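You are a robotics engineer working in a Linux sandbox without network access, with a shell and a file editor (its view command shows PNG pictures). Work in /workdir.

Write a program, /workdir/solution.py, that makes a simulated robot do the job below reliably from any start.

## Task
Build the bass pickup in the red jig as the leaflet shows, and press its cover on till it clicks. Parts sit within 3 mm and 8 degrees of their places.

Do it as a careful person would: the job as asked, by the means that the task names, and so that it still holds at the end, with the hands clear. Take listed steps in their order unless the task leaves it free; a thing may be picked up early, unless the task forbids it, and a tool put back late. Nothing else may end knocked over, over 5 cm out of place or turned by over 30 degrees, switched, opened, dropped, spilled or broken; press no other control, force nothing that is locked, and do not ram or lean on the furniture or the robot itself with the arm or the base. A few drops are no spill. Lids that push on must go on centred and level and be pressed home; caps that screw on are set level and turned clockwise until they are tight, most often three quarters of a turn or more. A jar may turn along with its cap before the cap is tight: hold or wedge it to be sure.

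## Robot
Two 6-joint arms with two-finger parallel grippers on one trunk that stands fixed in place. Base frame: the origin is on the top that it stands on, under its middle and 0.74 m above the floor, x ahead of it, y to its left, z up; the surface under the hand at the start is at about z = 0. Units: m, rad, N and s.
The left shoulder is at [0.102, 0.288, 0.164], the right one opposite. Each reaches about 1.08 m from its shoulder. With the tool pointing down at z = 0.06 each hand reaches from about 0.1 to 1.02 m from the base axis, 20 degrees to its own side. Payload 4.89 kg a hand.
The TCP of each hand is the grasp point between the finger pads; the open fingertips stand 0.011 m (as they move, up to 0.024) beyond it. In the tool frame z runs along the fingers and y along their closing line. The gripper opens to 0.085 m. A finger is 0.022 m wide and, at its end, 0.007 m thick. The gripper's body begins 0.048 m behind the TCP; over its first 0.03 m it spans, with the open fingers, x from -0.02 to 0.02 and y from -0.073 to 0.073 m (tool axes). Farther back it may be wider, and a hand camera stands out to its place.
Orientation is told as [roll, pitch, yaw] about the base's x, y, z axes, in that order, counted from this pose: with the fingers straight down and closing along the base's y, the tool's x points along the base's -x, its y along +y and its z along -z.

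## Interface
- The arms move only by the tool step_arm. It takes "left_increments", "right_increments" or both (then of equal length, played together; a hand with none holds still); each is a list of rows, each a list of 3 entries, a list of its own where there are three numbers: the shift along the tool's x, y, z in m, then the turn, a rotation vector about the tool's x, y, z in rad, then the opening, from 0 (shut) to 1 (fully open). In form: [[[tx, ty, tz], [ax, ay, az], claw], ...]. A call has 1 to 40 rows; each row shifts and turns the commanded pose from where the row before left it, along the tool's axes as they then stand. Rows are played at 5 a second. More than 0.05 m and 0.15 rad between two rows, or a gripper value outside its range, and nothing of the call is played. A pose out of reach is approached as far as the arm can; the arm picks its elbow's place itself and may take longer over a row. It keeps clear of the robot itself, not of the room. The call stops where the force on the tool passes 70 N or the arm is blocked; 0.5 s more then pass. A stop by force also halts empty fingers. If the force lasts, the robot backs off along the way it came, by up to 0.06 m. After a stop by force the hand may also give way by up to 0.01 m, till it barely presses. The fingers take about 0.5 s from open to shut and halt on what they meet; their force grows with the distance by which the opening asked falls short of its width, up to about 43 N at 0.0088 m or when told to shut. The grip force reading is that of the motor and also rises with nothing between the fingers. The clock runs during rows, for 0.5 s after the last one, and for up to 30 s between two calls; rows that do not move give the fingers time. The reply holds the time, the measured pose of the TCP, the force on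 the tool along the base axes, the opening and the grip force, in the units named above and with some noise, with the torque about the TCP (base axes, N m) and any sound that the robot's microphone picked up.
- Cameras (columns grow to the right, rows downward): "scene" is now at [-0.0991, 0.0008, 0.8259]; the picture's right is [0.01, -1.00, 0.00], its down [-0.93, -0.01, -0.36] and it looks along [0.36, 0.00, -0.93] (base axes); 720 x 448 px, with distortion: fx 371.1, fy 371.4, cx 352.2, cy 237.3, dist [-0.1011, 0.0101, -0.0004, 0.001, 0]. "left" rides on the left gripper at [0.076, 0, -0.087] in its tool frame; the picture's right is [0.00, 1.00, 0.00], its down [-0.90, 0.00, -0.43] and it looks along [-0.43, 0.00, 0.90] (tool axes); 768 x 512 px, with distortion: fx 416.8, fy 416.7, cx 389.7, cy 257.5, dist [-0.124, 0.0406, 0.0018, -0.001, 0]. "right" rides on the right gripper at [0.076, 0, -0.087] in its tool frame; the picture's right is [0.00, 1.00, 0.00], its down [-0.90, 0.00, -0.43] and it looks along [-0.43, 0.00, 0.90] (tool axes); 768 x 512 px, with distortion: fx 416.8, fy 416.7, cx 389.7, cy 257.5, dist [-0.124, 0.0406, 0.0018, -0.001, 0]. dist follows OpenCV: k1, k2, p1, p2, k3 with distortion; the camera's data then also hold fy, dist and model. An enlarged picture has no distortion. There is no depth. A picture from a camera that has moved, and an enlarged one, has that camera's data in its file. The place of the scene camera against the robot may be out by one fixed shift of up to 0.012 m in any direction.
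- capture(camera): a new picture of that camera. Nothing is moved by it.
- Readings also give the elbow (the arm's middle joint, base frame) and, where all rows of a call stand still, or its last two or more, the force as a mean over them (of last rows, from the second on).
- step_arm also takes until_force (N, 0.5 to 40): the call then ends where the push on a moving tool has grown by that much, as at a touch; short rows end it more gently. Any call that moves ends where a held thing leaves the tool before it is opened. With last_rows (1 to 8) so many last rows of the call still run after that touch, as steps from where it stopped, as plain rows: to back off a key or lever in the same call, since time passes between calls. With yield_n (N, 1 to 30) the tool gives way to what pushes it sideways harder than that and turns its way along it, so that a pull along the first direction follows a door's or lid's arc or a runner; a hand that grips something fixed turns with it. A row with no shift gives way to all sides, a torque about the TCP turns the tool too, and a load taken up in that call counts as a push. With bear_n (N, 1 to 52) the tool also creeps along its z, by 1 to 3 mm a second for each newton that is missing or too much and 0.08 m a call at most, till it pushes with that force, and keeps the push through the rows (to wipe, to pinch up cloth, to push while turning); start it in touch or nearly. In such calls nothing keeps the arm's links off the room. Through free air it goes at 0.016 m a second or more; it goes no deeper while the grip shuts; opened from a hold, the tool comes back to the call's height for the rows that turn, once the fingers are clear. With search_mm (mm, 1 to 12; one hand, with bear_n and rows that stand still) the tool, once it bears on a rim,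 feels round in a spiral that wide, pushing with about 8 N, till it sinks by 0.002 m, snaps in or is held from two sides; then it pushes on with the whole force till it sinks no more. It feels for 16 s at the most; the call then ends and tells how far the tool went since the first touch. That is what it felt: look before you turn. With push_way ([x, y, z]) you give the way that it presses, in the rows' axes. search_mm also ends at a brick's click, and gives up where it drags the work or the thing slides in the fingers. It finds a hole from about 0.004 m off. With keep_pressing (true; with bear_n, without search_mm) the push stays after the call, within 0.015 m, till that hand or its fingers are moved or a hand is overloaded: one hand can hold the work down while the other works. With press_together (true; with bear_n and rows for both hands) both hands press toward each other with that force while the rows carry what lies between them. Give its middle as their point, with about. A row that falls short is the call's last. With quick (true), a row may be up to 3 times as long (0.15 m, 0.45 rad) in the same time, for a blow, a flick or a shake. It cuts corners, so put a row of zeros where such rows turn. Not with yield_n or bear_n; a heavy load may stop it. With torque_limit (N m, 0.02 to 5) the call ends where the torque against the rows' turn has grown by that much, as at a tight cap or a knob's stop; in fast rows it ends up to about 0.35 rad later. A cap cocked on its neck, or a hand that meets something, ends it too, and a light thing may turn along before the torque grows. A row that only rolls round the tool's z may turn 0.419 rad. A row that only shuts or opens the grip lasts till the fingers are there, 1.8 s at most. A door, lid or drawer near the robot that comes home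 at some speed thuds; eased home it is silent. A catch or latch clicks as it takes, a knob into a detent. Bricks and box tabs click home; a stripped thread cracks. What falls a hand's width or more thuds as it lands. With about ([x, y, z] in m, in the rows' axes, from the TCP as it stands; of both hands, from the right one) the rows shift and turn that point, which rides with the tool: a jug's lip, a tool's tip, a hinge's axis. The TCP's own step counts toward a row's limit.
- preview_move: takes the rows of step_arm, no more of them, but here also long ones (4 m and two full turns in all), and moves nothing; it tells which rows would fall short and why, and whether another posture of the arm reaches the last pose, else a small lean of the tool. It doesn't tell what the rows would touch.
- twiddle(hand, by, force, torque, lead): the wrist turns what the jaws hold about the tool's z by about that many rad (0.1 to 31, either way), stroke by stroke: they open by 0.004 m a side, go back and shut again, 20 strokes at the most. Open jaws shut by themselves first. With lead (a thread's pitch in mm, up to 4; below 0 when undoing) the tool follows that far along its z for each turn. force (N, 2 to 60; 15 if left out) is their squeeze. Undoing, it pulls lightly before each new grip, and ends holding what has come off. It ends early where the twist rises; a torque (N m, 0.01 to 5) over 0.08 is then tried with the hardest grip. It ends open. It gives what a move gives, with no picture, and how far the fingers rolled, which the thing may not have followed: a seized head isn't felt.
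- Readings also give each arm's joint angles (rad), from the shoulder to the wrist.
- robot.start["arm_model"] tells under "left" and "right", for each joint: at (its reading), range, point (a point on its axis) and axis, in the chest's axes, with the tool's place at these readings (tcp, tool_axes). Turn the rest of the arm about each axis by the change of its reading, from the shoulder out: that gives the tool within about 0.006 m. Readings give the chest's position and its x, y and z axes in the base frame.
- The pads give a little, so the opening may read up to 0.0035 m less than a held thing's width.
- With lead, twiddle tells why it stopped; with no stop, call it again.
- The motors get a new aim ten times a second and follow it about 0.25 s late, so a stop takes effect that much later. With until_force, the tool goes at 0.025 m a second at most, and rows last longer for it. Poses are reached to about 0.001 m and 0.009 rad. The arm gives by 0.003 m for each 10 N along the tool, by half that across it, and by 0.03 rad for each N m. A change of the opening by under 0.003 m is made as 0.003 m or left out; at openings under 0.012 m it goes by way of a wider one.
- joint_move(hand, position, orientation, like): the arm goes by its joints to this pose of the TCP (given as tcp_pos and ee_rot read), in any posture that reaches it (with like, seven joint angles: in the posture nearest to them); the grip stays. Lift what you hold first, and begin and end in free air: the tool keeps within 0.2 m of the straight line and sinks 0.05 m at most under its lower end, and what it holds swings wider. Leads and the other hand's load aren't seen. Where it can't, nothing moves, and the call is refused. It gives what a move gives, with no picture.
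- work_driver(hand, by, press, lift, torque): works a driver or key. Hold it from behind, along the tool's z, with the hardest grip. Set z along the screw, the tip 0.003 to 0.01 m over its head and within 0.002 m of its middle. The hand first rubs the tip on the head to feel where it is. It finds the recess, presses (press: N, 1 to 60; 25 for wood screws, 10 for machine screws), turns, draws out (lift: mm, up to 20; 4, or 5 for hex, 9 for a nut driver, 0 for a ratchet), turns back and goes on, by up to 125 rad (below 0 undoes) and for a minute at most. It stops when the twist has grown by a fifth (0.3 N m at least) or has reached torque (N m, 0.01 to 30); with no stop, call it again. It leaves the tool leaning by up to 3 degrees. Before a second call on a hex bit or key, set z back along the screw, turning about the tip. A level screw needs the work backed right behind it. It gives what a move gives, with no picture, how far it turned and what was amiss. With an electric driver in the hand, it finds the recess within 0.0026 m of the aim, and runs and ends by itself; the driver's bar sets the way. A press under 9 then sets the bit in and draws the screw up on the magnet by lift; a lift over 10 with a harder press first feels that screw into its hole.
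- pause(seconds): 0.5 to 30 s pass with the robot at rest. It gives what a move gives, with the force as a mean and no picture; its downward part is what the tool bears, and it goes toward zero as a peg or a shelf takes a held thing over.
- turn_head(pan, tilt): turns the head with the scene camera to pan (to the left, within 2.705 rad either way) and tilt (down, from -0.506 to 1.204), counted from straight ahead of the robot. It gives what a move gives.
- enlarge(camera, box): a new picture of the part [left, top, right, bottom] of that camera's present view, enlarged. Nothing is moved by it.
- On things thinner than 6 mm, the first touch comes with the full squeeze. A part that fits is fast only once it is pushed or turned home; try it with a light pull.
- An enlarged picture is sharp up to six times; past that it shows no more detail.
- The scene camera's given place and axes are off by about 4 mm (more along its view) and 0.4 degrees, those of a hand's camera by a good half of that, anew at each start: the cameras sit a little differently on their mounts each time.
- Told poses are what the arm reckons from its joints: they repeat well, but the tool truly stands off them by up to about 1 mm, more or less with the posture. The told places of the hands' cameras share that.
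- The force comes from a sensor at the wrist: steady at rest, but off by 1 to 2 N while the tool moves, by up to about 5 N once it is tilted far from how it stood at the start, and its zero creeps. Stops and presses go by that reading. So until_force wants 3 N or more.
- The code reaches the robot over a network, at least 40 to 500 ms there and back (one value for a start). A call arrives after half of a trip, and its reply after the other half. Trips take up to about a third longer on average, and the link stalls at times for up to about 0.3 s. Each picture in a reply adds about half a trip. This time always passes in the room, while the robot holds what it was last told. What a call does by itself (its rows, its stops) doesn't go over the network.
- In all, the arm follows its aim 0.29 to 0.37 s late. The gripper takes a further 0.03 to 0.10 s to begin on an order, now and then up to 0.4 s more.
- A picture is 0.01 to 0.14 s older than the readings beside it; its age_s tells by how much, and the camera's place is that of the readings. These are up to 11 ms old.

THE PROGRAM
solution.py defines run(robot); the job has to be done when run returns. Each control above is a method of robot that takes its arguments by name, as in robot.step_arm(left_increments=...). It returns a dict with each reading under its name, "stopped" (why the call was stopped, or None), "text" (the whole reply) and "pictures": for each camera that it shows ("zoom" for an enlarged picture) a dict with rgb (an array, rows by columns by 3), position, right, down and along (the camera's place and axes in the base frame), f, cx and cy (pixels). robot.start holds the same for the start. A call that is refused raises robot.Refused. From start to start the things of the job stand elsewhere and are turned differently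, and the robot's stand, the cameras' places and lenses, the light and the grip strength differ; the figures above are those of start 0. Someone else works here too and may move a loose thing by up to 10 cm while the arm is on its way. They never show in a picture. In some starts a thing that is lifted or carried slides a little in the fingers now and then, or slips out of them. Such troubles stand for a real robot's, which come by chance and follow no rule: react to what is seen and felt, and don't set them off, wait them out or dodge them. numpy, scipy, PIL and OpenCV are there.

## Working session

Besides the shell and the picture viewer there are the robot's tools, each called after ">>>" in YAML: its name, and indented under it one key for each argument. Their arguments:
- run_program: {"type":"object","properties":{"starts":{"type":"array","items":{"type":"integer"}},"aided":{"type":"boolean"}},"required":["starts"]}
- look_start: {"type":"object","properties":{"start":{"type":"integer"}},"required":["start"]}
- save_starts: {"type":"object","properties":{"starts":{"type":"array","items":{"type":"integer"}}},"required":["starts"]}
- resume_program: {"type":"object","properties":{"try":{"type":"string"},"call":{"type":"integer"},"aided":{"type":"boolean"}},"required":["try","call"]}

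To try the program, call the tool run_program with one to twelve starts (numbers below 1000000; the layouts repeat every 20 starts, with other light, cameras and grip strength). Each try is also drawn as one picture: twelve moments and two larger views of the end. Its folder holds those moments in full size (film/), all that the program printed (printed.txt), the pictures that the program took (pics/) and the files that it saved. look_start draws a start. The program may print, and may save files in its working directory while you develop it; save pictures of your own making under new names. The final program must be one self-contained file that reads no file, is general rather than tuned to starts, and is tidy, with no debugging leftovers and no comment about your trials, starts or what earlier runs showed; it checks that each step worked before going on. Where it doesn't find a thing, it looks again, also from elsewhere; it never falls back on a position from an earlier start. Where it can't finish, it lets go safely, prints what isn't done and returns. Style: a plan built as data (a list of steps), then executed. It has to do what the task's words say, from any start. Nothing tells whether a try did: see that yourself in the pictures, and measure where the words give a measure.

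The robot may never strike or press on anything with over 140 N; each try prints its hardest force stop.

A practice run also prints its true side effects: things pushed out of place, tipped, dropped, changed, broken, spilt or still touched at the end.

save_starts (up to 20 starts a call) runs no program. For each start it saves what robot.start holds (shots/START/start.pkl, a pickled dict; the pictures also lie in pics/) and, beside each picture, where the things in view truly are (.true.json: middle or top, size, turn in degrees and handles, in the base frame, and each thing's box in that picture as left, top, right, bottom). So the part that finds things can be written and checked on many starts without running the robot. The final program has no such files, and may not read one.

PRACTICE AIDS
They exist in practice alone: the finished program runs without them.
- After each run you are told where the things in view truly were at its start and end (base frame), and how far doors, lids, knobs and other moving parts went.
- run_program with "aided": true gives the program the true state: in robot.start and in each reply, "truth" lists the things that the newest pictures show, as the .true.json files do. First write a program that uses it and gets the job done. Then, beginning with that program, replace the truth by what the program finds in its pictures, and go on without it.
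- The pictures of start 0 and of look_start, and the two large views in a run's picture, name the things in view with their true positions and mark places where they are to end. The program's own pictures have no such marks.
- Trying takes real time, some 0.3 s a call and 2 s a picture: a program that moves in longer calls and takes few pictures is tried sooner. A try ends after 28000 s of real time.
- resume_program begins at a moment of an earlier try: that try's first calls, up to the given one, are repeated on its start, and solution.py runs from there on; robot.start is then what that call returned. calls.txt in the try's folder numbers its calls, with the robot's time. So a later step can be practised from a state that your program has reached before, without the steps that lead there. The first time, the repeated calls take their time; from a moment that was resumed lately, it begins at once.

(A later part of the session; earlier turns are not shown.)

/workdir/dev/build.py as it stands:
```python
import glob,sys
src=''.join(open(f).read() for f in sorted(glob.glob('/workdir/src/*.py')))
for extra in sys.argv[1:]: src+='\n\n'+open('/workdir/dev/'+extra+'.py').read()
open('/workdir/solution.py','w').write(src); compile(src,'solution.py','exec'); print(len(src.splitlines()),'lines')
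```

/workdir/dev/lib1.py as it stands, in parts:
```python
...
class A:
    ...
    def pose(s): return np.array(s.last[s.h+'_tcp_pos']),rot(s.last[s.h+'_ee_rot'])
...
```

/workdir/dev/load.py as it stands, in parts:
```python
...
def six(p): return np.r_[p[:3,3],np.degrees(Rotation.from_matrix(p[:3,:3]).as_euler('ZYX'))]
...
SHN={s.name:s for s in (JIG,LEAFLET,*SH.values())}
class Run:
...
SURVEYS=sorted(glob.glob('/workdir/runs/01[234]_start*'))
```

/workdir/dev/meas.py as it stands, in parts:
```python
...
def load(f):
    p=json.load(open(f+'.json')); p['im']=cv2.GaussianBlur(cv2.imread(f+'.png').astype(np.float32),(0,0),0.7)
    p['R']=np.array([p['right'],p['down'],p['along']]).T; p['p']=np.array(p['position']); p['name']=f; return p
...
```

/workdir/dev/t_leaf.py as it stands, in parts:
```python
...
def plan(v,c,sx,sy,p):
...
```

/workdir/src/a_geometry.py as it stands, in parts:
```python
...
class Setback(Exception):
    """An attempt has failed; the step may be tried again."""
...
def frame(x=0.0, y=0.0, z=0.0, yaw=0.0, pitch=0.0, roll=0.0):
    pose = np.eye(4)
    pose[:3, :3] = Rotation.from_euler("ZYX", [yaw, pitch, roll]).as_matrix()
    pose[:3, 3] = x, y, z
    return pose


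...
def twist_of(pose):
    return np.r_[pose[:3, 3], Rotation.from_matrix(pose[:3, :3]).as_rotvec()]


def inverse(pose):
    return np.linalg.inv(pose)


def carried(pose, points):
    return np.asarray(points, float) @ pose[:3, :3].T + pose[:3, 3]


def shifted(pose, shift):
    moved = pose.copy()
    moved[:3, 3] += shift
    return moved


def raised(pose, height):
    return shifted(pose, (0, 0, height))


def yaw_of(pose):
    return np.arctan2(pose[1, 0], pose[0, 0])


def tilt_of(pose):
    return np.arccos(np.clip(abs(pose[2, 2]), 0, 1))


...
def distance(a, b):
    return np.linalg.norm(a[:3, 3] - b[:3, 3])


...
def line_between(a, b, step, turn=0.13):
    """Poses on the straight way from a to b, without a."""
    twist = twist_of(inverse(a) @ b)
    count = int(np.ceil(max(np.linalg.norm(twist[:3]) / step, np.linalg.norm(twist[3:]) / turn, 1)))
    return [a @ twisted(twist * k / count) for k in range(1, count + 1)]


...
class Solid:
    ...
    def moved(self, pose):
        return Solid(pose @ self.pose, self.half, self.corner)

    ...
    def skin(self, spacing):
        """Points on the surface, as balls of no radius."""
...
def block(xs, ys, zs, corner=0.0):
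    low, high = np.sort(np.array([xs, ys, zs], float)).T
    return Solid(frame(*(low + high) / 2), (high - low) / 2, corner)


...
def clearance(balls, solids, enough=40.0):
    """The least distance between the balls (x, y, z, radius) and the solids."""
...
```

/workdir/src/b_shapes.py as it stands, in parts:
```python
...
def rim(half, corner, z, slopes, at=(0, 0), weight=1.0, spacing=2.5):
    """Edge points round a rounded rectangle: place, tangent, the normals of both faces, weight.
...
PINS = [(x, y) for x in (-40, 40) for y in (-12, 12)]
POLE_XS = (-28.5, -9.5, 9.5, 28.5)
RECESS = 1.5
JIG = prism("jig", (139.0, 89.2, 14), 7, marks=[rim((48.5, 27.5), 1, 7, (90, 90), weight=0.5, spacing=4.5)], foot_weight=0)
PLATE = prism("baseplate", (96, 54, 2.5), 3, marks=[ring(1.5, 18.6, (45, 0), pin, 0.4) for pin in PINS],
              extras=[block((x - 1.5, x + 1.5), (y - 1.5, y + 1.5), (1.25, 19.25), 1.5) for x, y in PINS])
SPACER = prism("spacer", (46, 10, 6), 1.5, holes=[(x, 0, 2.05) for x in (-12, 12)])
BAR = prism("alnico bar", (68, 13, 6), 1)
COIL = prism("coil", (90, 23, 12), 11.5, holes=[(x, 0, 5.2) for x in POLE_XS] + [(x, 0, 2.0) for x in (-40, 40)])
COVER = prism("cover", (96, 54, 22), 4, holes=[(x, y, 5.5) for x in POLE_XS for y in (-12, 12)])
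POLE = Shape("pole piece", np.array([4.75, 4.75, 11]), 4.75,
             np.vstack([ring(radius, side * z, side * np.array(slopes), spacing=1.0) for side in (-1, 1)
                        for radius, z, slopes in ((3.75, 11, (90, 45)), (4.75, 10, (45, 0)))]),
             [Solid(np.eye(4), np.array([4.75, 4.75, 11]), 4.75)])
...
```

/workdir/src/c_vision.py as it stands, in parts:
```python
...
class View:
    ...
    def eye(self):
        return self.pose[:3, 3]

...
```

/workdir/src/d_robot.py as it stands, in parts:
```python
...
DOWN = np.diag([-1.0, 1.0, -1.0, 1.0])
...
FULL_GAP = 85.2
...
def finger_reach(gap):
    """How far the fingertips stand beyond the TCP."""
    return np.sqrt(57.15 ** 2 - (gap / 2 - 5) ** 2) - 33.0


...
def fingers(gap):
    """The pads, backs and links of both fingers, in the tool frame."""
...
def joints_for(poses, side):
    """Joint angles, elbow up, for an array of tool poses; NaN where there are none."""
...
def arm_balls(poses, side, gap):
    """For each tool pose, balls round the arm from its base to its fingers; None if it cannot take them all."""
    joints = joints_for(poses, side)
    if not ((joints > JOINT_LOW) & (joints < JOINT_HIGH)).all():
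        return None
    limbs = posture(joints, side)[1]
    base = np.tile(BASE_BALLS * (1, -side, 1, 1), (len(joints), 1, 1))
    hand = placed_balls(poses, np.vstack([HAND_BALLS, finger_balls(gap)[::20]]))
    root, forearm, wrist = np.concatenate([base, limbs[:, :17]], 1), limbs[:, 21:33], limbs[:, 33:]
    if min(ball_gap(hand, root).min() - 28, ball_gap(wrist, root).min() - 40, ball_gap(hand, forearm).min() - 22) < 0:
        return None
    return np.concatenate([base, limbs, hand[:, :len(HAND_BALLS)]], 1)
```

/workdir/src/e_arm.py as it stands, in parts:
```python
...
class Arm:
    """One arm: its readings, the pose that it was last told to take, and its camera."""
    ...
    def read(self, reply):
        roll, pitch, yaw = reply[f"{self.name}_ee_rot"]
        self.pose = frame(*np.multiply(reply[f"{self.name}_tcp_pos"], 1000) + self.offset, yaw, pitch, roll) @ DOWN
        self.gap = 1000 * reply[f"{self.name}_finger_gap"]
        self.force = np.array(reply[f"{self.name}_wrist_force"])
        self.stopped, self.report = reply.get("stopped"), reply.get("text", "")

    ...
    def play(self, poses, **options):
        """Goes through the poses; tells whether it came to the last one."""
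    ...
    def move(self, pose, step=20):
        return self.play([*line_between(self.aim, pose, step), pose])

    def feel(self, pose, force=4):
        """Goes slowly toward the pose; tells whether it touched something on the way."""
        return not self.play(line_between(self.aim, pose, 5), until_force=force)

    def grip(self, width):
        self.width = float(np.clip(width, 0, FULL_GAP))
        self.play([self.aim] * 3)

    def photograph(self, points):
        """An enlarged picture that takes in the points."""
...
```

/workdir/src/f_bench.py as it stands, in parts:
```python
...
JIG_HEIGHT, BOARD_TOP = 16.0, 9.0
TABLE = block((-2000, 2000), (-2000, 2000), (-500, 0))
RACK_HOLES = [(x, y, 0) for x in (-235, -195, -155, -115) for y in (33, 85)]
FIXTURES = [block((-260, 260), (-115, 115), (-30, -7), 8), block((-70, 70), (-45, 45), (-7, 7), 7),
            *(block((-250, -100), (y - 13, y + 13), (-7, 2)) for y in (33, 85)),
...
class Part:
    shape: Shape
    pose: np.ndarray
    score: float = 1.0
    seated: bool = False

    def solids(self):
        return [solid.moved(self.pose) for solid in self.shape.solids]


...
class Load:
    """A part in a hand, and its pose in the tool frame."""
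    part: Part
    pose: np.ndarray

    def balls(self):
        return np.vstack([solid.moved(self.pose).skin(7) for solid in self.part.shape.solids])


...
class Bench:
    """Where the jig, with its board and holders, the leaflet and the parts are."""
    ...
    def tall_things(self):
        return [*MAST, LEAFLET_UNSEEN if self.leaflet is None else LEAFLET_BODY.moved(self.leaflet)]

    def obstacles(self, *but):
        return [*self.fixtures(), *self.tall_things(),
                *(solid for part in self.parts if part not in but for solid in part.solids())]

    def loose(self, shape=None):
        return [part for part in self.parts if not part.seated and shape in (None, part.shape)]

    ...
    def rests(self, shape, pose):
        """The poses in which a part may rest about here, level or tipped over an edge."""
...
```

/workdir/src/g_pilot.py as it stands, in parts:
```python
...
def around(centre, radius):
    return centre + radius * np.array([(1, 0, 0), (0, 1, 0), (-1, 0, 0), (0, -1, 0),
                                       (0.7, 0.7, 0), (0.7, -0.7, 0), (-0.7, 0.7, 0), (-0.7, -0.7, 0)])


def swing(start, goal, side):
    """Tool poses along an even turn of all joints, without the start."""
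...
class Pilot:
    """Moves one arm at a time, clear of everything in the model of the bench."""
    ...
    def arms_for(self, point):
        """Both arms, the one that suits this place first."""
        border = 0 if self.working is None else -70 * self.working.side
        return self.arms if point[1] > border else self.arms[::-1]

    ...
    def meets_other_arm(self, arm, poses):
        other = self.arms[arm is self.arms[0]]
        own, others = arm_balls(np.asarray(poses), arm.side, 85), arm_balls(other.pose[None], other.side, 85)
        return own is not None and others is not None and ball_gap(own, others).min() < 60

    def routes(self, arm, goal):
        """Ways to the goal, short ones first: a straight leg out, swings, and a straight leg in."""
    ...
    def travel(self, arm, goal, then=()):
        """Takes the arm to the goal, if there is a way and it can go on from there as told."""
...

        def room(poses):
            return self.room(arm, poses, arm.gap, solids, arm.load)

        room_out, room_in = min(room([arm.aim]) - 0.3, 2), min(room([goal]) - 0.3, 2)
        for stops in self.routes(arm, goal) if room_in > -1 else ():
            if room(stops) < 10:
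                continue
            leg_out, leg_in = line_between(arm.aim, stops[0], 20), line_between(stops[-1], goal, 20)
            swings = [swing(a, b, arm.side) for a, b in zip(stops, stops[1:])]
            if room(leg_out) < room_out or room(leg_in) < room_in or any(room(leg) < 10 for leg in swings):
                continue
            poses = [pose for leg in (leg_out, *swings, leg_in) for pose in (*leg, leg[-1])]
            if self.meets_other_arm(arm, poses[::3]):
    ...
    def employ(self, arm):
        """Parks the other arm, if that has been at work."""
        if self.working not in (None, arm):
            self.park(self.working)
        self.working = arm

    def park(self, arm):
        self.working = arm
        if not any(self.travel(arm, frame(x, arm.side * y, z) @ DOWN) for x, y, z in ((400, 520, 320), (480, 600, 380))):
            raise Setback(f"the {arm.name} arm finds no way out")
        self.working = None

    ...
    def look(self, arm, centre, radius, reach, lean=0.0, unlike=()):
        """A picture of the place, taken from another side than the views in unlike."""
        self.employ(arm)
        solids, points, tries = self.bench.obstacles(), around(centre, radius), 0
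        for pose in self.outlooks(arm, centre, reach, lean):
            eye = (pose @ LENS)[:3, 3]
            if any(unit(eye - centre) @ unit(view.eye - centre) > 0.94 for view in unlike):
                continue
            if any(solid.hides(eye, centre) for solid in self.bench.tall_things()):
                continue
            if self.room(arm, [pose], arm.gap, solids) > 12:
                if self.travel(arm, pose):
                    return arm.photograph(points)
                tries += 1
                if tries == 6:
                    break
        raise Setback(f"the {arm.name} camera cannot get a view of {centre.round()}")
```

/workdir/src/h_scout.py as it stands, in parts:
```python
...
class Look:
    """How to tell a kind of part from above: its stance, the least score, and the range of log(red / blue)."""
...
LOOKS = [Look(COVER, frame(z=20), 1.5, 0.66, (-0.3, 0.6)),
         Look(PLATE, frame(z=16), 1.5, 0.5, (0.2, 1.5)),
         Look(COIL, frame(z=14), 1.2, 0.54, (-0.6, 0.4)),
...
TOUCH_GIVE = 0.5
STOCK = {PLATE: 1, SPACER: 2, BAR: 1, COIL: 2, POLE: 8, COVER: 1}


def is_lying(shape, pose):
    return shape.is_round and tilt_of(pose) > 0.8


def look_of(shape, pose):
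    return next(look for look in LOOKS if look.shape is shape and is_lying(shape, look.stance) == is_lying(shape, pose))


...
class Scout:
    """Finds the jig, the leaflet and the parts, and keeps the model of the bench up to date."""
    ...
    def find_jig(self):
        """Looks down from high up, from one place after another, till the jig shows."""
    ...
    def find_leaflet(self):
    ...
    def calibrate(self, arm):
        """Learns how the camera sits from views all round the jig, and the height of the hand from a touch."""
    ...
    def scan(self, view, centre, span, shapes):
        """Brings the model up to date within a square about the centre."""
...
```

View /workdir/dev/m.png

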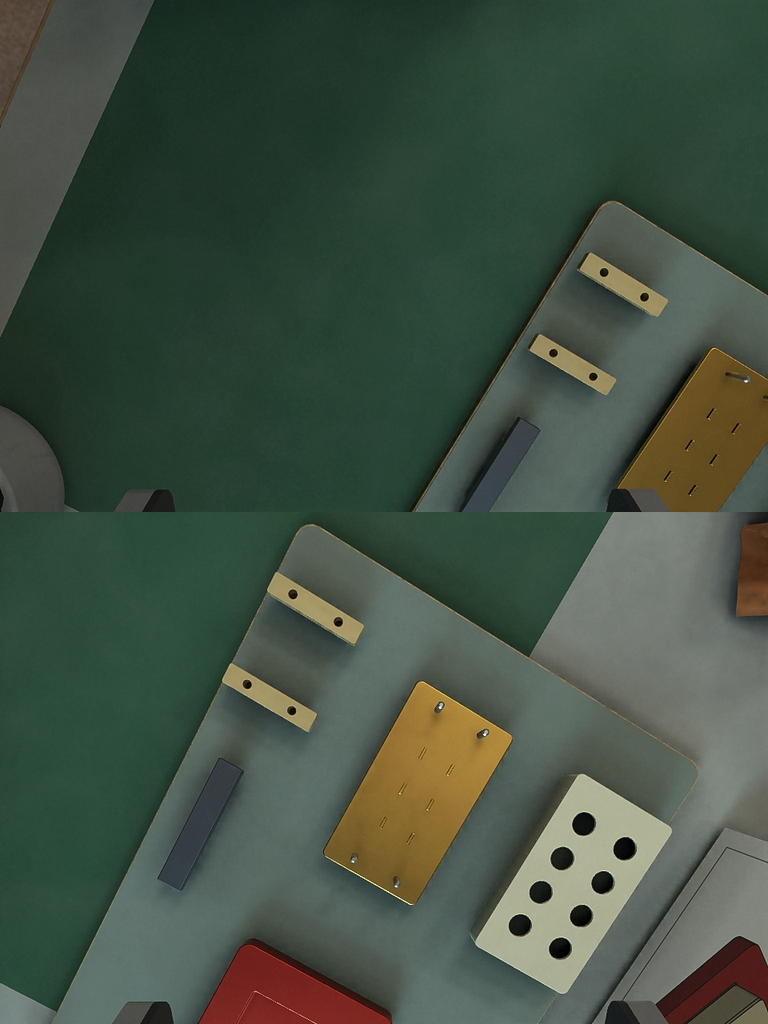

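```bash
cd /workdir; python3 - <<'E'
import re
def sub(f,a,b):
    s=open(f).read(); assert s.count(a)==1,(f,a,s.count(a)); open(f,'w').write(s.replace(a,b))
sub('src/b_shapes.py','''              extras=[block((x - 1.5, x + 1.5), (y - 1.5, y + 1.5), (1.25, 19.25), 1.5) for x, y in PINS])''',
'''              extras=[*(block((x - 1.5, x + 1.5), (y - 1.5, y + 1.5), (1.25, 19.25), 1.5) for x, y in PINS),
                      *(block((-23, 23), (y - 0.6, y + 0.6), (1.25, 2.25)) for y in (-7.8, 7.8))])''')
sub('src/e_arm.py','''    def feel(self, pose, force=4):
        """Goes slowly toward the pose; tells whether it touched something on the way."""
        return not self.play(line_between(self.aim, pose, 5), until_force=force)
''','''    def feel(self, pose, force=4, step=5):
        """Goes slowly toward the pose; tells whether it touched something on the way."""
        return not self.play(line_between(self.aim, pose, step), until_force=force)

    def rise(self, height):
        return self.move(raised(self.aim, height), 8)
''')
sub('src/f_bench.py','''TABLE = block((-2000, 2000), (-2000, 2000), (-500, 0))
''','''TABLE = block((-2000, 2000), (-2000, 2000), (-500, 0))
ALL_LOW_THINGS = TABLE.moved(frame(z=38))
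''')
sub('src/f_bench.py','''    seated: bool = False
''','''    seated: bool = False
    failures: int = 0
''')
sub('src/g_pilot.py','''        def room(poses):
            return self.room(arm, poses, arm.gap, solids, arm.load)

        room_out, room_in = min(room([arm.aim]) - 0.3, 2), min(room([goal]) - 0.3, 2)
        for stops in self.routes(arm, goal) if room_in > -1 else ():
            if room(stops) < 10:
                continue
            leg_out, leg_in = line_between(arm.aim, stops[0], 20), line_between(stops[-1], goal, 20)
            swings = [swing(a, b, arm.side) for a, b in zip(stops, stops[1:])]
            if room(leg_out) < room_out or room(leg_in) < room_in or any(room(leg) < 10 for leg in swings):
                continue
''','''        def room(poses, *more):
            return self.room(arm, poses, arm.gap, [*solids, *more], arm.load)

        room_out, room_in = min(room([arm.aim]) - 0.3, 2), min(room([goal]) - 0.3, 2)
        for stops in self.routes(arm, goal) if room_in > -1 else ():
            if room(stops, ALL_LOW_THINGS) < 10:
                continue
            leg_out, leg_in = line_between(arm.aim, stops[0], 20), line_between(stops[-1], goal, 20)
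            if room(leg_out) < room_out or room(leg_in) < room_in:
                continue
            swings = [swing(a, b, arm.side) for a, b in zip(stops, stops[1:])]
            if any(room(leg, ALL_LOW_THINGS) < 10 for leg in swings):
                continue
''')
sub('src/h_scout.py','Look(PLATE, frame(z=16), 1.5, 0.5, (0.2, 1.5))','Look(PLATE, frame(z=16), 1.5, 0.55, (0.2, 1.5))')
s=open('src/h_scout.py').read()
s+='''
    def search(self, centre, span=95, shapes=STOCK):
        """Scans a square about the centre from above, with whichever camera gets a view of it."""
        for arm in self.pilot.arms_for(centre):
            view = self.pilot.look(arm, centre, 1.2 * span, 120 + 2 * span)
            if view:
                return self.scan(view, centre, span, shapes)

    def survey(self, cells, until=lambda: False):
        """Searches the cells, which are given about the jig, till the condition holds."""
        for x, y in cells:
            centre = carried(self.bench.jig, (x, y, 0))
            if -130 < x and y < -65:
                centre = carried(self.bench.jig, (x, -65, 0))
            centre[0] = max(centre[0], 130 if abs(centre[1]) < 130 else 0)
            self.search(centre)
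            if until():
                return

    def choose(self, shape):
        """The loose part of this kind that is the surest to take; it is searched for if none is known."""
        def is_found():
            return any(part.failures < 3 for part in self.bench.loose(shape))

        for cells in (CELLS, WIDER_CELLS):
            if not is_found():
                self.survey(cells, is_found)
        if not self.bench.loose(shape):
            raise Setback(f"no {shape.name} is in sight")
        return min(self.bench.loose(shape), key=lambda part: (part.failures, not is_level(part), -part.score))
'''
s=s.replace('''STOCK = {PLATE: 1, SPACER: 2, BAR: 1, COIL: 2, POLE: 8, COVER: 1}
''','''STOCK = (PLATE, SPACER, BAR, COIL, POLE, COVER)
CELLS = [(170, 190), (170, 20), (170, -150), (0, -150), (0, 20), (0, 190),
         (-170, 190), (-170, 20), (-170, -150), (-340, -150), (-340, 20), (-340, 190)]
WIDER_CELLS = [(x, y) for x in (-85, -255, -425, 85, 255, 425, -595) for y in (-65, 105, 275, -235) if y > -200 or x < -200]
''')
s=s.replace('''def look_of(shape, pose):''','''def is_level(part):
    return tilt_of(part.pose) < 0.03


def look_of(shape, pose):''')
open('src/h_scout.py','w').write(s)
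sub('src/g_pilot.py','''        """A picture of the place, taken from another side than the views in unlike."""
        self.employ(arm)
''','''        """A picture of the place from another side than the views in unlike; None if there is no such view."""
''')
sub('src/g_pilot.py','''        raise Setback(f"the {arm.name} camera cannot get a view of {centre.round()}")
''','''        return None
''')
E
cat > src/i_grasp.py <<'E'


# ---------------------------------------------------------------- choosing grasps

@dataclass(frozen=True)
class Handle:
    """Two opposite faces of a part. The pose is midway between their upper edges, with y across them.

    Bites tell how far down the faces the fingers reach, offsets how far along them.
    """
    pose: np.ndarray
    width: float
    bites: tuple
    offsets: tuple = (0,)
    cost: float = 0.0
    is_round: bool = False


@dataclass(frozen=True)
class Handling:
    """How a kind of part is held, how far above its seat it begins to enter, and how far it may settle by itself."""
    handles: tuple
    entry: float
    drop: float


def both_ways(*offsets):
    return (0, *offsets, *(-offset for offset in offsets))


HANDLING = {
    PLATE: Handling((Handle(frame(z=1.25), 54, (1.8,), both_ways(12, 24)),
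                     *(Handle(frame(x, z=19.25), 27, (14,), cost=4) for x in (-40, 40))), RECESS, 1.5),
    SPACER: Handling((Handle(frame(z=3), 10, (4.8,), both_ways(6)),
                      Handle(frame(z=3, yaw=np.pi / 2), 46, (4.8,), cost=3)), 18, 8),
    BAR: Handling((Handle(frame(z=3), 13, (4,), both_ways(10, 20)),
                   Handle(frame(z=3, yaw=np.pi / 2), 68, (4.8,), cost=3)), 6, 1),
    COIL: Handling((Handle(frame(z=6), 23, (5.5, 3.5), both_ways(10, 20, 30)),), 12, 7),
    POLE: Handling((Handle(frame(z=11), 9.5, (8, 5.5), both_ways(5), is_round=True),), 18, 10),
    COVER: Handling((Handle(frame(z=11), 54, (10, 6), both_ways(12, 24)),), 22, 1)}
LYING_POLE_HANDLES = (Handle(frame(x=-4.75, pitch=-np.pi / 2), 9.5, (8.6,), both_ways(2, 4, 6, 8)),
                      Handle(frame(x=-4.75, pitch=-np.pi / 2) @ frame(yaw=np.pi / 2), 22, (8.6,), both_ways(3, 6)))
LEANS = both_ways(0.2, 0.4, 0.6, 0.8, 1.05)
HOVER, LET_GO = 32.0, 5.0


@dataclass(frozen=True)
class Grasp:
    """An arm, its tool's pose in the part's frame, the width held, and where the part is to go."""
    arm: Arm
    hold: np.ndarray
    width: float
    opening: float
    goal: np.ndarray


def holds(part):
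    """Ways to hold a part as it rests: cost, tool pose in the part's frame, width."""
    lying = is_lying(part.shape, part.pose)
    for handle in LYING_POLE_HANDLES if lying else HANDLING[part.shape].handles:
        turns = np.linspace(0, 2 * np.pi, 12 if handle.is_round else 2, endpoint=False)
        for (rank, bite), offset, turn, lean in itertools.product(enumerate(handle.bites), handle.offsets, turns, LEANS):
            corner = 0 if handle.is_round else np.sign(lean) * 11
            tips = frame(offset, 0, -bite, pitch=lean) @ frame(x=-corner)
            cost = handle.cost + rank + 5 * abs(lean) + abs(offset) / (5 if handle.is_round else 12)
            yield cost, handle.pose @ frame(yaw=turn) @ tips @ DOWN @ frame(z=-finger_reach(handle.width)), handle.width


def alike(shape, pose):
    """The poses of a part that come to the same as this one."""
    if not shape.is_round:
        return [pose, pose @ frame(yaw=np.pi)]
    return [pose @ frame(yaw=yaw, roll=roll) for roll in (0, np.pi) for yaw in np.arange(8) * np.pi / 4]


class Planner:
    """Finds grasps with room for the hand both where a part is and where it is to go."""

    def __init__(self, pilot):
        self.pilot, self.bench = pilot, pilot.bench

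    def opening_for(self, arm, part, hold, width):
        """The opening with the most room round the fingers on their way down, and that room."""
        tool, others, room = part.pose @ hold, self.bench.obstacles(part), self.pilot.room
        way = [raised(tool, height) for height in (2, 8, 16, HOVER)]
        if room(arm, [tool], width, others) < 0.45 or self.pilot.meets_other_arm(arm, way[::3]):
            return None, 0
        openings = [opening for opening in np.minimum(width + np.array([12, 8, 5, 3.5]), FULL_GAP)
                    if room(arm, [tool], opening, others) > 0.45]
        rooms = [min(room(arm, way, opening, others + part.solids()), 4) for opening in openings]
        return (openings[np.argmax(rooms)], max(rooms)) if rooms and max(rooms) > 1 else (None, 0)

    def release_height(self, arm, part, tool, width, drop):
        """How far above this tool pose the fingers have room to let go; None if that is more than the drop."""
        others = self.bench.obstacles(part)

        def is_clear(height):
            return all(self.pilot.room(arm, [raised(tool, height)], gap, others) > 0.45 for gap in (width, width + LET_GO))

        if tool[2, 2] > -0.4 or not is_clear(drop):
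            return None
        return next((height for height in np.arange(0, drop, 0.5) if is_clear(height)), drop)

    def best_goal(self, arm, part, hold, width, goals, drop):
        """The cost of bringing the held part to the handiest of the goals, and that goal."""
        start, best = joints_for(part.pose @ hold, arm.side), (np.inf, None)
        for goal in goals:
            tool = goal @ hold
            height = self.release_height(arm, part, tool, width, drop)
            hover = [raised(tool, HOVER)]
            if height is not None and self.pilot.room(arm, hover, width, self.bench.tall_things()) > 8:
                cost = 0.3 * height + 0.1 * np.abs(joints_for(tool, arm.side) - start).sum()
                if cost < best[0] and not self.pilot.meets_other_arm(arm, hover):
                    best = cost, goal
        return best

    def grasp(self, part, goals, drop):
        """The best grasp for bringing the part to one of the goals; None if there is none."""
        arms = self.pilot.arms_for(part.pose[:3, 3])
        options = [(cost + 1.5 * rank, arm, hold, width) for cost, hold, width in holds(part) for rank, arm in enumerate(arms)]
        best, least, weighed = None, np.inf, 0
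        for cost, arm, hold, width in sorted(options, key=lambda option: option[0]):
            if cost >= least or weighed == 12:
                break
            opening, room = self.opening_for(arm, part, hold, width)
            cost += 4 - room
            if opening is not None and cost < least:
                extra, goal = self.best_goal(arm, part, hold, width, goals, drop)
                weighed += goal is not None
                if cost + extra < least:
                    best, least = Grasp(arm, hold, width, opening, goal), cost + extra
        return best

    def free_spots(self, part, stance):
        """A few poses in which the part would rest on bare board or table, with room all round."""
        bench, shape, spots = self.bench, part.shape, []
        upright = [solid for solid in bench.obstacles(part) if solid.pose[2, 3] + solid.half[2] > BOARD_TOP + 1]
        places = carried(bench.jig, list(itertools.product(range(-400, 241, 20), range(-100, 161, 20), (0,))))
        home = (part.pose[:3, 3] + carried(bench.jig, (0, 60, 0))) / 2
        body = shape.solids[0].moved(stance).skin(8)[:, :3]
        depth = -body[:, 2].min()
        for x, y, _ in places[np.argsort(np.linalg.norm(places - home, axis=1))]:
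            level = frame(x, y, 0, yaw_of(bench.jig))
            ground = bench.ground(carried(level, np.vstack([body + shift for shift in around(np.zeros(3), 12)])))
            if np.ptp(ground) < 0.5 and ground[0] < BOARD_TOP + 1 and x > 170:
                level = raised(level, ground[0] + depth)
                if clearance(np.c_[carried(level, body), np.zeros(len(body))], upright) > 24:
                    if all(distance(level, spot) > 50 for spot in spots):
                        spots.append(level @ stance)
            if len(spots) == 3:
                break
        return spots

    def staging_grasp(self, part):
        """A grasp for setting the part down level or upright; failing that, for laying a pole where there is room."""
        grasp = self.grasp(part, [pose for spot in self.free_spots(part, np.eye(4)) for pose in alike(part.shape, spot)], 0.5)
        if grasp is None and is_lying(part.shape, part.pose):
            spots = self.free_spots(part, frame(pitch=np.pi / 2))
            grasp = self.grasp(part, [spot @ frame(roll=roll) for spot in spots for roll in np.arange(4) * np.pi / 2], 0.5)
        return grasp
E
cat > dev/t_plan.py <<'E'
exec(open('dev/load.py').read())
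from multiprocessing import Pool
import types
def fake(b):
    p=Pilot.__new__(Pilot); p.bench=b; p.working=None
    p.arms=[types.SimpleNamespace(name=n,side=s,pose=frame(400,520*s,320)@DOWN) for n,s in (('left',1),('right',-1))]
    return p
def job(d):
    cv2.setNumThreads(1); r=Run(d); b=Bench(r.log['jig'],r.log['leaflet']); pilot=fake(b); sc=Scout(pilot); pl=Planner(pilot)
    cache=d+'/parts.pkl'
    if not os.path.exists(cache):
        for c,i in r.log['cells']: sc.scan(r.view(i),c,95,list(STOCK))
        pickle.dump([(p.shape.name,p.pose,p.score) for p in b.parts],open(cache,'wb'))
    b.parts=[Part(SHN[n],p,s) for n,p,s in pickle.load(open(cache,'rb'))]
    plate=b.jig@frame(z=7-RECESS+1.25); o=d[-2:]+':'; t0=time.time()
    seats=[(PLATE,plate)]+[(SPACER,plate@frame(x,0,4.25,np.pi/2)) for x in (-40,40)]+[(BAR,plate@frame(z=4.25))]+[(COIL,plate@frame(0,y,13.25)) for y in (12,-12)]+[(POLE,plate@frame(x,y,12.25)) for y in (12,-12) for x in POLE_XS]+[(COVER,plate@frame(z=12.25))]
    for sh,seat in seats:
        if not b.loose(sh): o+=' [no %s]'%sh.name[:4]; b.parts.append(Part(sh,seat,1,True)); continue
        part=min(b.loose(sh),key=lambda p:(not is_level(p),-p.score))
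        for k in range(4):
            g=pl.grasp(part,alike(sh,seat),HANDLING[sh].drop) if is_level(part) else None; tag=''
            if g is None: g=pl.staging_grasp(part); tag='S'
            if g is None: o+=f' [FAIL {sh.name} {six(part.pose).round()}]'; break
            T=part.pose@g.hold; h=pl.release_height(g.arm,part,g.goal@g.hold,g.width,HANDLING[sh].drop)
            tl=np.degrees(tilt_of(T)); off=np.linalg.norm(carried(g.hold,(0,0,finger_reach(g.width)))[:2])
            if tag or tl>2 or off>2 or g.opening-g.width<8 or d[-2:]=='21': o+=f' {sh.name[:4]}{tag}({g.arm.name[0]} w{g.width:.0f}+{g.opening-g.width:.0f} t{tl:.0f} o{off:.0f} h{h})'
            part.pose=g.goal
            if not tag: break
        part.pose=seat; part.seated=True
    return o+' %.0fs'%(time.time()-t0)
if __name__=='__main__':
    with Pool(2) as p: print('\n'.join(p.map(job,[d for d in SURVEYS if len(sys.argv)<2 or d[-2:] in sys.argv[1:]],1)))
E
export OMP_NUM_THREADS=1 OPENBLAS_NUM_THREADS=1; time timeout 560 python3 dev/t_plan.py
```

```text
t0: spac(l w10+12 t34 o9 h0.0) spac(l w10+12 t34 o9 h0.0) coilS(r w23+8 t29 o10 h0.0) pole(r w10+12 t0 o5 h4.5) pole(r w10+12 t11 o0 h7.0) pole(r w10+12 t11 o5 h7.0) poleS(l w10+12 t0 o4 h0.0) poleS(l w10+12 t34 o2 h0.0) 37s
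21: base(l w54+12 t0 o0 h1.5) spac(l w10+12 t0 o0 h0.0) spac(l w10+12 t0 o0 h0.0) alni(l w13+12 t0 o0 h0.0) coil(r w23+12 t0 o0 h0.0) coil(r w23+12 t0 o0 h6.0) pole(r w10+12 t0 o0 h4.5) pole(r w10+12 t0 o0 h4.5) pole(r w10+12 t0 o0 h4.5) pole(r w10+12 t0 o0 h4.5) pole(r w10+12 t11 o0 h7.0) pole(r w10+12 t0 o0 h4.5) pole(r w10+12 t11 o0 h7.0) pole(r w10+12 t0 o0 h4.5) cove(l w54+12 t0 o0 h0.0) 26s
22: pole(r w10+12 t11 o0 h7.0) pole(r w10+12 t11 o0 h7.0) 22s
23: pole(r w10+12 t11 o0 h7.0) pole(r w10+12 t11 o0 h7.0) poleS(r w10+12 t46 o4 h0.0) poleS(r w10+12 t46 o4 h0.0) [FAIL pole piece [ 200. -120.   20.  135.    0.  180.]] 29s
24: coilS(r w23+12 t17 o0 h0.0) pole(r w10+12 t11 o0 h7.0) pole(r w10+12 t23 o0 h9.0) poleS(r w10+12 t11 o2 h0.0) poleS(r w10+12 t34 o2 h0.0) [FAIL pole piece [250. -20.  20. 135.   0. 180.]] 36s
25: coil(r w23+12 t0 o20 h6.0) pole(r w10+12 t11 o0 h7.0) [no cove] 24s
26: [no pole] 19s
27: base(l w54+12 t11 o11 h1.5) spac(l w10+12 t46 o8 h0.0) spac(l w10+12 t60 o5 h0.0) alni(l w13+12 t0 o10 h0.0) coilS(r w23+12 t11 o10 h0.0) pole(r w10+12 t11 o0 h7.0) pole(r w10+12 t11 o0 h7.0) pole(l w10+12 t23 o0 h9.0) poleS(r w10+12 t11 o2 h0.0) poleS(r w10+12 t34 o2 h0.0) 37s
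28: coilS(r w23+12 t10 o0 h0.0) pole(r w10+12 t0 o5 h4.5) pole(r w10+12 t11 o0 h7.0) pole(r w10+12 t23 o0 h9.0) 23s
29: 22s
30: baseS(l w27+12 t9 o40 h0.0) pole(r w10+12 t11 o0 h7.0) pole(r w10+12 t11 o0 h7.0) 24s
31: spac(l w10+12 t23 o4 h0.0) pole(r w10+8 t11 o0 h7.0) pole(r w10+12 t11 o0 h7.0) pole(r w10+12 t23 o0 h9.0) pole(r w10+12 t11 o0 h7.0) 21s
33: spac(l w10+12 t11 o11 h0.0) spac(l w10+12 t46 o8 h0.0) [FAIL coil [351.  58.  11.  84.   4.  24.]] pole(r w10+12 t11 o0 h7.0) pole(r w10+12 t23 o0 h9.0) pole(r w10+12 t11 o5 h6.5) pole(r w10+12 t11 o0 h7.0) pole(r w10+12 t11 o0 h7.0) [no pole] 18s
35: pole(r w10+12 t11 o0 h4.5) pole(r w10+12 t11 o0 h7.0) pole(r w10+12 t11 o0 h7.0) poleS(r w10+12 t34 o2 h0.0) 22s
36: coil(r w23+4 t0 o0 h0.0) poleS(r w10+12 t11 o2 h0.0) poleS(r w10+12 t34 o2 h0.0) [FAIL pole piece [190. -99.  11.  -0.   0. 180.]] [no cove] 30s
38: pole(r w10+12 t11 o0 h7.0) pole(r w10+12 t23 o0 h9.0) 19s
39: coilS(r w23+12 t8 o0 h0.0) pole(r w10+12 t11 o5 h6.0) pole(r w10+12 t11 o0 h7.0) pole(r w10+12 t11 o0 h7.0) pole(r w10+12 t11 o0 h7.0) 22s
real	5m12.821s
user	9m59.608s
sys	0m1.018s
```

```bash
cd /workdir; cat > src/j_builder.py <<'E'


# ---------------------------------------------------------------- the plan

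@dataclass(frozen=True, eq=False)
class Step:
    """Puts a part at a place on the part of an earlier step, or on the jig."""
    title: str
    shape: Shape
    place: np.ndarray
    onto: "Step" = None
    clicks: bool = False


def make_plan():
    plate = Step("baseplate into the jig", PLATE, frame(z=JIG.half[2] - RECESS + PLATE.half[2]))
    spacers = [Step(f"{end} spacer onto its pins", SPACER, frame(x, 0, 4.25, np.pi / 2), plate)
               for end, x in (("left", 40), ("right", -40))]
    bar = Step("alnico bar between the ribs", BAR, frame(z=4.25), plate)
    coils = {row: Step(f"{row} coil onto its pins", COIL, frame(0, y, 13.25), plate) for row, y in (("front", 12), ("rear", -12))}
    poles = [Step(f"pole piece {number} into the {row} coil", POLE, frame(x, 0, -1), coil)
             for row, coil in coils.items() for number, x in enumerate(POLE_XS, 1)]
    cover = Step("cover on till it clicks", COVER, frame(z=12.25), plate, clicks=True)
    return [plate, *spacers, bar, *coils.values(), *poles, cover]


# ---------------------------------------------------------------- doing the steps

SQUEEZE = 6.0
NUDGES = [(radius * np.cos(angle), radius * np.sin(angle), 0) for radius, count in ((0, 1), (0.7, 6), (1.4, 10))
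          for angle in np.arange(count) * 2 * np.pi / count]


def outline(part, margin):
    """Corners of a box round a part."""
    return carried(part.pose, np.array(list(itertools.product((-1, 1), repeat=3))) * (part.shape.half + (margin, margin, 0)))


class Builder:
    """Carries out the steps of the plan."""

    def __init__(self, robot):
        self.bench = Bench()
        self.pilot = Pilot(robot, self.bench)
        self.scout, self.planner = Scout(self.pilot), Planner(self.pilot)
        self.fitted = {}

    def prepare(self):
        for arm in self.pilot.arms:
            arm.rise(max(360 - arm.pose[2, 3], 0))
        for arm in self.pilot.arms:
            self.pilot.park(arm)
        self.scout.find_jig()
        self.scout.find_leaflet()
        for arm in self.pilot.arms_for((0, 0))[::-1]:
            self.scout.calibrate(arm)
        self.scout.survey(CELLS)

    def seat_of(self, step):
        return (self.bench.jig if step.onto is None else self.fitted[step.onto].pose) @ step.place

    def carry_out(self, step):
        for _ in range(8):
            try:
                grasp = self.fetch(step)
                part = grasp.arm.load.part
                self.insert(step, grasp)
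                self.confirm(step, grasp, part)
                self.fitted[step] = part
                return
            except Setback as setback:
                print(f"{step.title}: {setback}")
                self.recover()
        raise Setback("every attempt has failed")

    def fetch(self, step):
        """Takes up a part for the step, held so that it can go to its seat; an awkward one is set straight first."""
        for _ in range(8):
            part = self.scout.choose(step.shape)
            seats = alike(step.shape, self.seat_of(step))
            direct = self.planner.grasp(part, seats, HANDLING[step.shape].drop) if is_level(part) else None
            grasp = direct or self.planner.staging_grasp(part)
            if grasp is None:
                part.failures += 1
                self.scout.inspect(part)
            elif self.approach(part, grasp):
                self.take(part, grasp)
                if direct:
                    return grasp
                self.set_down(grasp.arm, grasp.goal)
        raise Setback(f"no {step.shape.name} can be taken")

    def approach(self, part, grasp):
        """Hovers over the part and looks again; tells whether the grasp still holds good."""
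        arm, before = grasp.arm, part.pose
        self.pilot.employ(arm)
        arm.grip(grasp.opening)
        if not self.pilot.travel(arm, raised(before @ grasp.hold, HOVER), [before @ grasp.hold]):
            part.failures += 1
            return False
        self.scout.scan(arm.photograph(outline(part, 30)), before[:3, 3], 35, [POLE])
        if part not in self.bench.parts:
            self.scout.search(before[:3, 3], 125)
            return False
        change = twist_of(inverse(before) @ part.pose)
        if np.linalg.norm(change[:3]) > 4 or np.linalg.norm(change[3:]) > (0.3 if part.shape.is_round else 0.08):
            return False
        return self.planner.room_to_take(arm, part, grasp.hold, grasp.width, grasp.opening) > 0.7

    def take(self, part, grasp):
        arm, tool = grasp.arm, part.pose @ grasp.hold
        part.failures += 1
        if not arm.move(raised(tool, 18), 8) or arm.feel(raised(tool, 3)) or not arm.move(tool):
            raise Setback(f"the fingers met something on their way to the {part.shape.name}")
        arm.grip(grasp.width - SQUEEZE)
        if not -3.8 < arm.gap - grasp.width < 1.5:
            raise Setback(f"the fingers did not close on the {part.shape.name}")
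        arm.load = Load(part, inverse(grasp.hold), grasp.width)
        arm.rise(HOVER)
        self.check_load(arm)

    def check_load(self, arm):
        if arm.gap < arm.load.width - 3.8:
            raise Setback(f"the {arm.load.part.shape.name} slipped out")

    def carry(self, arm, goal, height):
        """Brings the held part to this height above the goal."""
        tool = goal @ inverse(arm.load.pose)
        if not self.pilot.travel(arm, raised(tool, height), [raised(tool, height - 5)]):
            raise Setback(f"there is no way to carry the {arm.load.part.shape.name}")
        self.check_load(arm)

    def let_go(self, arm):
        load, arm.load = arm.load, None
        load.part.pose = arm.pose @ load.pose
        arm.grip(load.width + LET_GO)
        arm.rise(HOVER)
        return load.part

    def set_down(self, arm, goal):
        self.carry(arm, goal, 20)
        self.scout.refit_load(arm, arm.photograph(outline(Part(arm.load.part.shape, arm.pose @ arm.load.pose), 8)))
        tool = goal @ inverse(arm.load.pose)
        arm.move(raised(tool, 6), 8)
        arm.feel(raised(tool, -3), 3, 1.5)
        part = self.let_go(arm)
        part.pose, part.failures = self.bench.rests(part.shape, goal)[0], 0

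    def insert(self, step, grasp):
        """Lines the part up by sight and lowers it by touch, trying close by where it meets a rim."""
        arm, handling, part = grasp.arm, HANDLING[step.shape], grasp.arm.load.part
        self.carry(arm, grasp.goal, handling.entry + 8)
        support = self.fitted.get(step.onto)
        target = self.scout.line_up(arm, support) @ grasp.goal
        hold = inverse(arm.load.pose)
        low = self.planner.release_height(arm, part, grasp.goal @ hold, grasp.width, handling.drop)
        if low is None:
            raise Setback(f"the {part.shape.name} has slid too far in the fingers")
        for nudge in NUDGES:
            tool = shifted(target, nudge) @ hold
            arm.move(raised(tool, handling.entry + 2.5), 4)
            if not arm.feel(raised(tool, max(handling.entry - 2.5, low)), 3, 1):
                break
            self.check_load(arm)
            arm.rise(5)
        else:
            raise Setback(f"the {part.shape.name} does not enter")
        if handling.entry - 2.5 > low:
            arm.feel(raised(tool, low), 8, 2.5)
        self.let_go(arm).pose = grasp.goal

    def confirm(self, step, grasp, part):
        """Checks by sight and by touch that the part is in its seat, and presses it home."""
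        arm, seat = grasp.arm, grasp.goal
        self.scout.check_seat(arm, part, seat)
        height = self.press(arm, part, seat, grasp, 10)
        if step.clicks:
            for force in (25, 38, 50):
                height = self.press(arm, part, seat, grasp, force)
        part.seated = True

    def press(self, arm, part, seat, grasp, force):
        """Presses on the middle of a part; tells how far its top then stands above its place."""
        gap = 5 if part.shape is SPACER else 0
        arm.grip(gap)
        tool = seat @ frame(z=part.shape.half[2] + finger_reach(gap), yaw=yaw_of(grasp.hold)) @ DOWN
        self.pilot.travel(arm, raised(tool, 20))
        arm.feel(raised(tool, -3), 4, 2.5)
        arm.play([arm.aim] * 8, bear_n=force)
        arm.rise(20)

    def recover(self):
        """Empties the working hand and lifts it."""
        arm = self.pilot.working
        if arm.load is not None:
            arm.rise(HOVER)
        raise Setback("no recovery yet")


def run(robot):
    builder = Builder(robot)
    builder.prepare()
    for step in make_plan():
        builder.carry_out(step)
E
python3 - <<'E'
def sub(f,a,b):
    s=open(f).read(); assert s.count(a)==1,(f,a,s.count(a)); open(f,'w').write(s.replace(a,b))
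sub('src/f_bench.py','''    """A part in a hand, and its pose in the tool frame."""
    part: Part
    pose: np.ndarray
''','''    """A part in a hand, its pose in the tool frame, and its width between the fingers."""
    part: Part
    pose: np.ndarray
    width: float
''')
s=open('src/i_grasp.py').read()
a=s.index('    def opening_for'); b=s.index('    def release_height')
s=s[:a]+'''    def room_to_take(self, arm, part, hold, width, opening):
        """The room round the open fingers on their way down to a part, up to 4 mm."""
        tool, others = part.pose @ hold, self.bench.obstacles(part)
        way = [raised(tool, height) for height in (2, 8, 16, HOVER)]
        if any(self.pilot.room(arm, [tool], gap, others) < 0.4 for gap in (width, opening)):
            return 0
        return 0 if self.pilot.meets_other_arm(arm, way[::3]) else min(self.pilot.room(arm, way, opening, others + part.solids()), 4)

    def opening_for(self, arm, part, hold, width):
        """The opening that has the most room, and that room."""
        best = 0, 0
        if self.pilot.room(arm, [part.pose @ hold], width, self.bench.obstacles(part)) > 0.4:
            for margin in (12, 8, 5, 3.5):
                if best[0] < margin / 2 - 0.5:
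                    opening = min(width + margin, FULL_GAP)
                    best = max(best, (self.room_to_take(arm, part, hold, width, opening), opening))
        return best[::-1]

'''+s[b:]
s=s.replace("if opening is not None and cost < least:","if room > 1 and cost < least:")
open('src/i_grasp.py','w').write(s)
s=open('src/h_scout.py').read()
s+='''
    def inspect(self, part):
        self.search(part.pose[:3, 3], 60)

    def refit_load(self, arm, view):
        """Sees how the held part lies in the fingers."""
        load, axes = arm.load, arm.pose[:3, :3]
        held, slid = (fit(load.part.shape, arm.pose @ load.pose, [view], spread, axes=axes)
                      for spread in ((0.4, 0.15, 0.3, 0.004, 0.01, 0.004), (2.5, 0.15, 2.5, 0.004, 0.08, 0.004)))
        load.pose = inverse(arm.pose) @ (slid if slid.score > held.score + 0.08 else held).pose

    def jig_shift(self, arm, hiders):
        """How the jig, as this camera now sees it, stands off its place in the model."""
        jig = self.bench.jig
        view = arm.photograph(carried(jig, JIG.rims[:, :3] * 1.05))
        match = fit(JIG, jig, [view], (0.8, 0.8, 0.3, 0.002, 0.002, 0.004), hiders)
        if match.score < 0.4:
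            raise Setback("the jig does not show where it was")
        return match.pose @ inverse(jig)

    def seated_solids(self, *but):
        return [part.solids()[0] for part in self.bench.parts if part.seated and part not in but]

    def line_up(self, arm, support):
        """Sees the held part and what it goes onto; tells how far that stands off its place in the model."""
        held = Part(arm.load.part.shape, arm.pose @ arm.load.pose)
        shift = self.jig_shift(arm, self.seated_solids() + held.solids()[:1])
        view = arm.photograph(np.vstack([outline(held, 8), *([] if support is None else [outline(support, 3)])]))
        self.refit_load(arm, view)
        if support is None:
            return shift
        hiders = [*self.seated_solids(support), held.shape.solids[0].moved(arm.pose @ arm.load.pose)]
        return fit(support.shape, shift @ support.pose, [view], (0.3, 0.3, 0.1, 0.001, 0.001, 0.003), hiders).pose @ inverse(support.pose)

    def check_seat(self, arm, part, seat):
        """Sees where a part has come to rest on the jig."""
        shift = self.jig_shift(arm, self.seated_solids() + part.solids()[:1])
        view = arm.photograph(outline(part, 8))
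        match = fit(part.shape, shift @ seat, [view], (0.5, 0.5, 1.5, 0.01, 0.01, 0.01), self.seated_solids())
        part.pose = inverse(shift) @ match.pose
        return match.score
'''
open('src/h_scout.py','w').write(s)
E
cat > dev/hooks.py <<'E'
# ---- development hooks
import pickle, time as _time, traceback as _tb
LOG = dict(views=[], fits=[], notes=[], calls=[])
def six(p): return np.round(np.r_[p[:3, 3], np.degrees(Rotation.from_matrix(p[:3, :3]).as_euler('ZYX'))], 2).tolist()
class _Counting:
    def __init__(s, robot): s.r = robot; s.n = 0; s.start = robot.start; s.Refused = robot.Refused; s.t = 0; LOG['robot'] = s
    def __getattr__(s, name):
        def call(**kw):
            s.n += 1; out = getattr(s.r, name)(**kw); s.t = out.get('time_s', s.t)
            if name == 'step_arm':
                side = 'left' if 'left_increments' in kw else 'right'
                extra = [l for l in out['text'].split('\n') if not l.startswith(('left', 'right', 'time_s', 'chest', 'head'))]
                LOG['calls'].append((s.n, {k: v for k, v in kw.items() if 'incr' not in k}, {k: v for k, v in out.items() if k != 'pictures'}))
                if len(kw) > 1 or extra or out['stopped']:
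                    note('  call', {k: v for k, v in kw.items() if 'incr' not in k}, 'z', out[side + '_tcp_pos'][2], 'F', out[side + '_wrist_force'], 'M', out[side + '_moment'], 'gap', out[side + '_finger_gap'], extra)
            return out
        return call
def note(*a):
    r = LOG.get('robot'); LOG['notes'].append(f"{r.n:4d} {r.t:6.1f} " + ' '.join(str(x) for x in a))
_print = print
def print(*a): note('PRINT', *a); _print(*a)
_photo = Arm.photograph
def _photograph(self, points):
    v = _photo(self, points); v.index = len(LOG['views'])
    LOG['views'].append(dict(n=self.robot.n, arm=self.name, offset=self.offset.copy(), err=self.lens_error.copy(), tool=self.pose.copy(), gap=self.gap, told=v.told, tag=LOG.get('tag')))
    return v
Arm.photograph = _photograph
_fit = fit
def fit(shape, guess, views, spread, hiders=(), axes=np.eye(3)):
    m = _fit(shape, guess, views, spread, hiders, axes)
    LOG['fits'].append(dict(shape=shape.name, guess=guess, views=[v.index for v in views], spread=spread, hiders=[(h.pose, h.half) for h in hiders], axes=axes, pose=m.pose, score=m.score, tag=LOG.get('tag')))
    if LOG.get('tag') in ('refit_load', 'jig_shift', 'line_up', 'check_seat'):
        d = np.r_[(m.pose[:3, 3] - guess[:3, 3]) @ axes, np.degrees(Rotation.from_matrix(m.pose[:3, :3] @ guess[:3, :3].T).as_rotvec() @ axes)]
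        note('  fit', len(LOG['fits']) - 1, 'v', views[0].index, LOG['tag'], shape.name, '%.2f' % m.score, d.round(2).tolist())
    return m
def _wrap(cls, name, say=None):
    f = getattr(cls, name, None)
    if f is None: return
    def g(*a, **k):
        old = LOG.get('tag'); LOG['tag'] = name
        try:
            out = f(*a, **k)
        except Setback as e:
            note(name, 'SETBACK', e); raise
        finally: LOG['tag'] = old
        if say: note(name, say(out, *a, **k))
        return out
    setattr(cls, name, g)
def _parts(b): return ' | '.join(f"{p.shape.name[:4]} {np.round(p.pose[:3, 3]).astype(int).tolist()} t{np.degrees(tilt_of(p.pose)):.0f} {p.score:.2f}" for p in b.loose())
def _g(g, part): return None if g is None else f"{g.arm.name} w{g.width} open{g.opening} tilt{np.degrees(tilt_of(part.pose @ g.hold)):.0f} hold{six(g.hold)[:3]}"
for _n in ('refit_load', 'jig_shift', 'line_up', 'find_jig', 'find_leaflet', 'insert', 'confirm', 'fetch', 'recover'): _wrap(Scout, _n); _wrap(Builder, _n)
_wrap(Scout, 'check_seat', lambda o, s, arm, part, seat, *a: f"{o} off {six(inverse(seat) @ part.pose)}")
_wrap(Scout, 'calibrate', lambda o, s, a: f"{a.name} {(twist_of(a.lens_error) * [1, 1, 1, 1e3, 1e3, 1e3]).round(2)} {a.offset.round(2)} jig {six(s.bench.jig)}")
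_wrap(Scout, 'survey', lambda o, s, *a: _parts(s.bench))
_wrap(Scout, 'search', lambda o, s, c, *a: f"{c.round()} {a} v{len(LOG['views']) - 1}")
_wrap(Scout, 'inspect', lambda o, s, p, *a: f"{p.shape.name} {six(p.pose)} {p.score:.2f} {p in s.bench.parts}")
_wrap(Builder, 'approach', lambda o, s, p, g: f"{o} v{len(LOG['views']) - 1} {p.shape.name} {six(p.pose)} {p.score:.2f} {_g(g, p)}")
_wrap(Builder, 'take', lambda o, s, p, g: f"gap {g.arm.gap:.1f} F {g.arm.force}")
_wrap(Builder, 'set_down', lambda o, s, arm, goal: six(goal))
_wrap(Builder, 'press', lambda o, s, *a: o)
def _save_state(b, name):
    idx = {id(p): i for i, p in enumerate(b.bench.parts)}
    st = dict(n=LOG['robot'].n, jig=b.bench.jig, leaflet=b.bench.leaflet, parts=[(p.shape.name, p.pose, p.score, p.seated, p.failures) for p in b.bench.parts],
              fitted=[(s.title, idx[id(p)]) for s, p in b.fitted.items()], working=b.pilot.working and b.pilot.working.name,
              arms=[(a.offset, a.lens_error, a.aim, a.width, {k: a.optics[k] for k in ('f', 'cx', 'cy', 'dist') if k in a.optics}) for a in b.pilot.arms])
    LOG.setdefault('states', {})[name] = pickle.dumps(st)
_carry_out = Builder.carry_out
def _co(s, step):
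    _save_state(s, step.title); note('==== STEP', step.title); return _carry_out(s, step)
Builder.carry_out = _co
def save_log():
    LOG.pop('robot', None); pickle.dump(LOG, open('log.pkl', 'wb')); open('notes.txt', 'w').write('\n'.join(LOG['notes']) + '\n')
_run = run
def run(robot):
    robot = _Counting(robot)
    try: _run(robot)
    except Exception: _print(_tb.format_exc()[-900:]); note(_tb.format_exc())
    finally: save_log()
E
python3 dev/build.py hooks
```

```text
1577 lines
```

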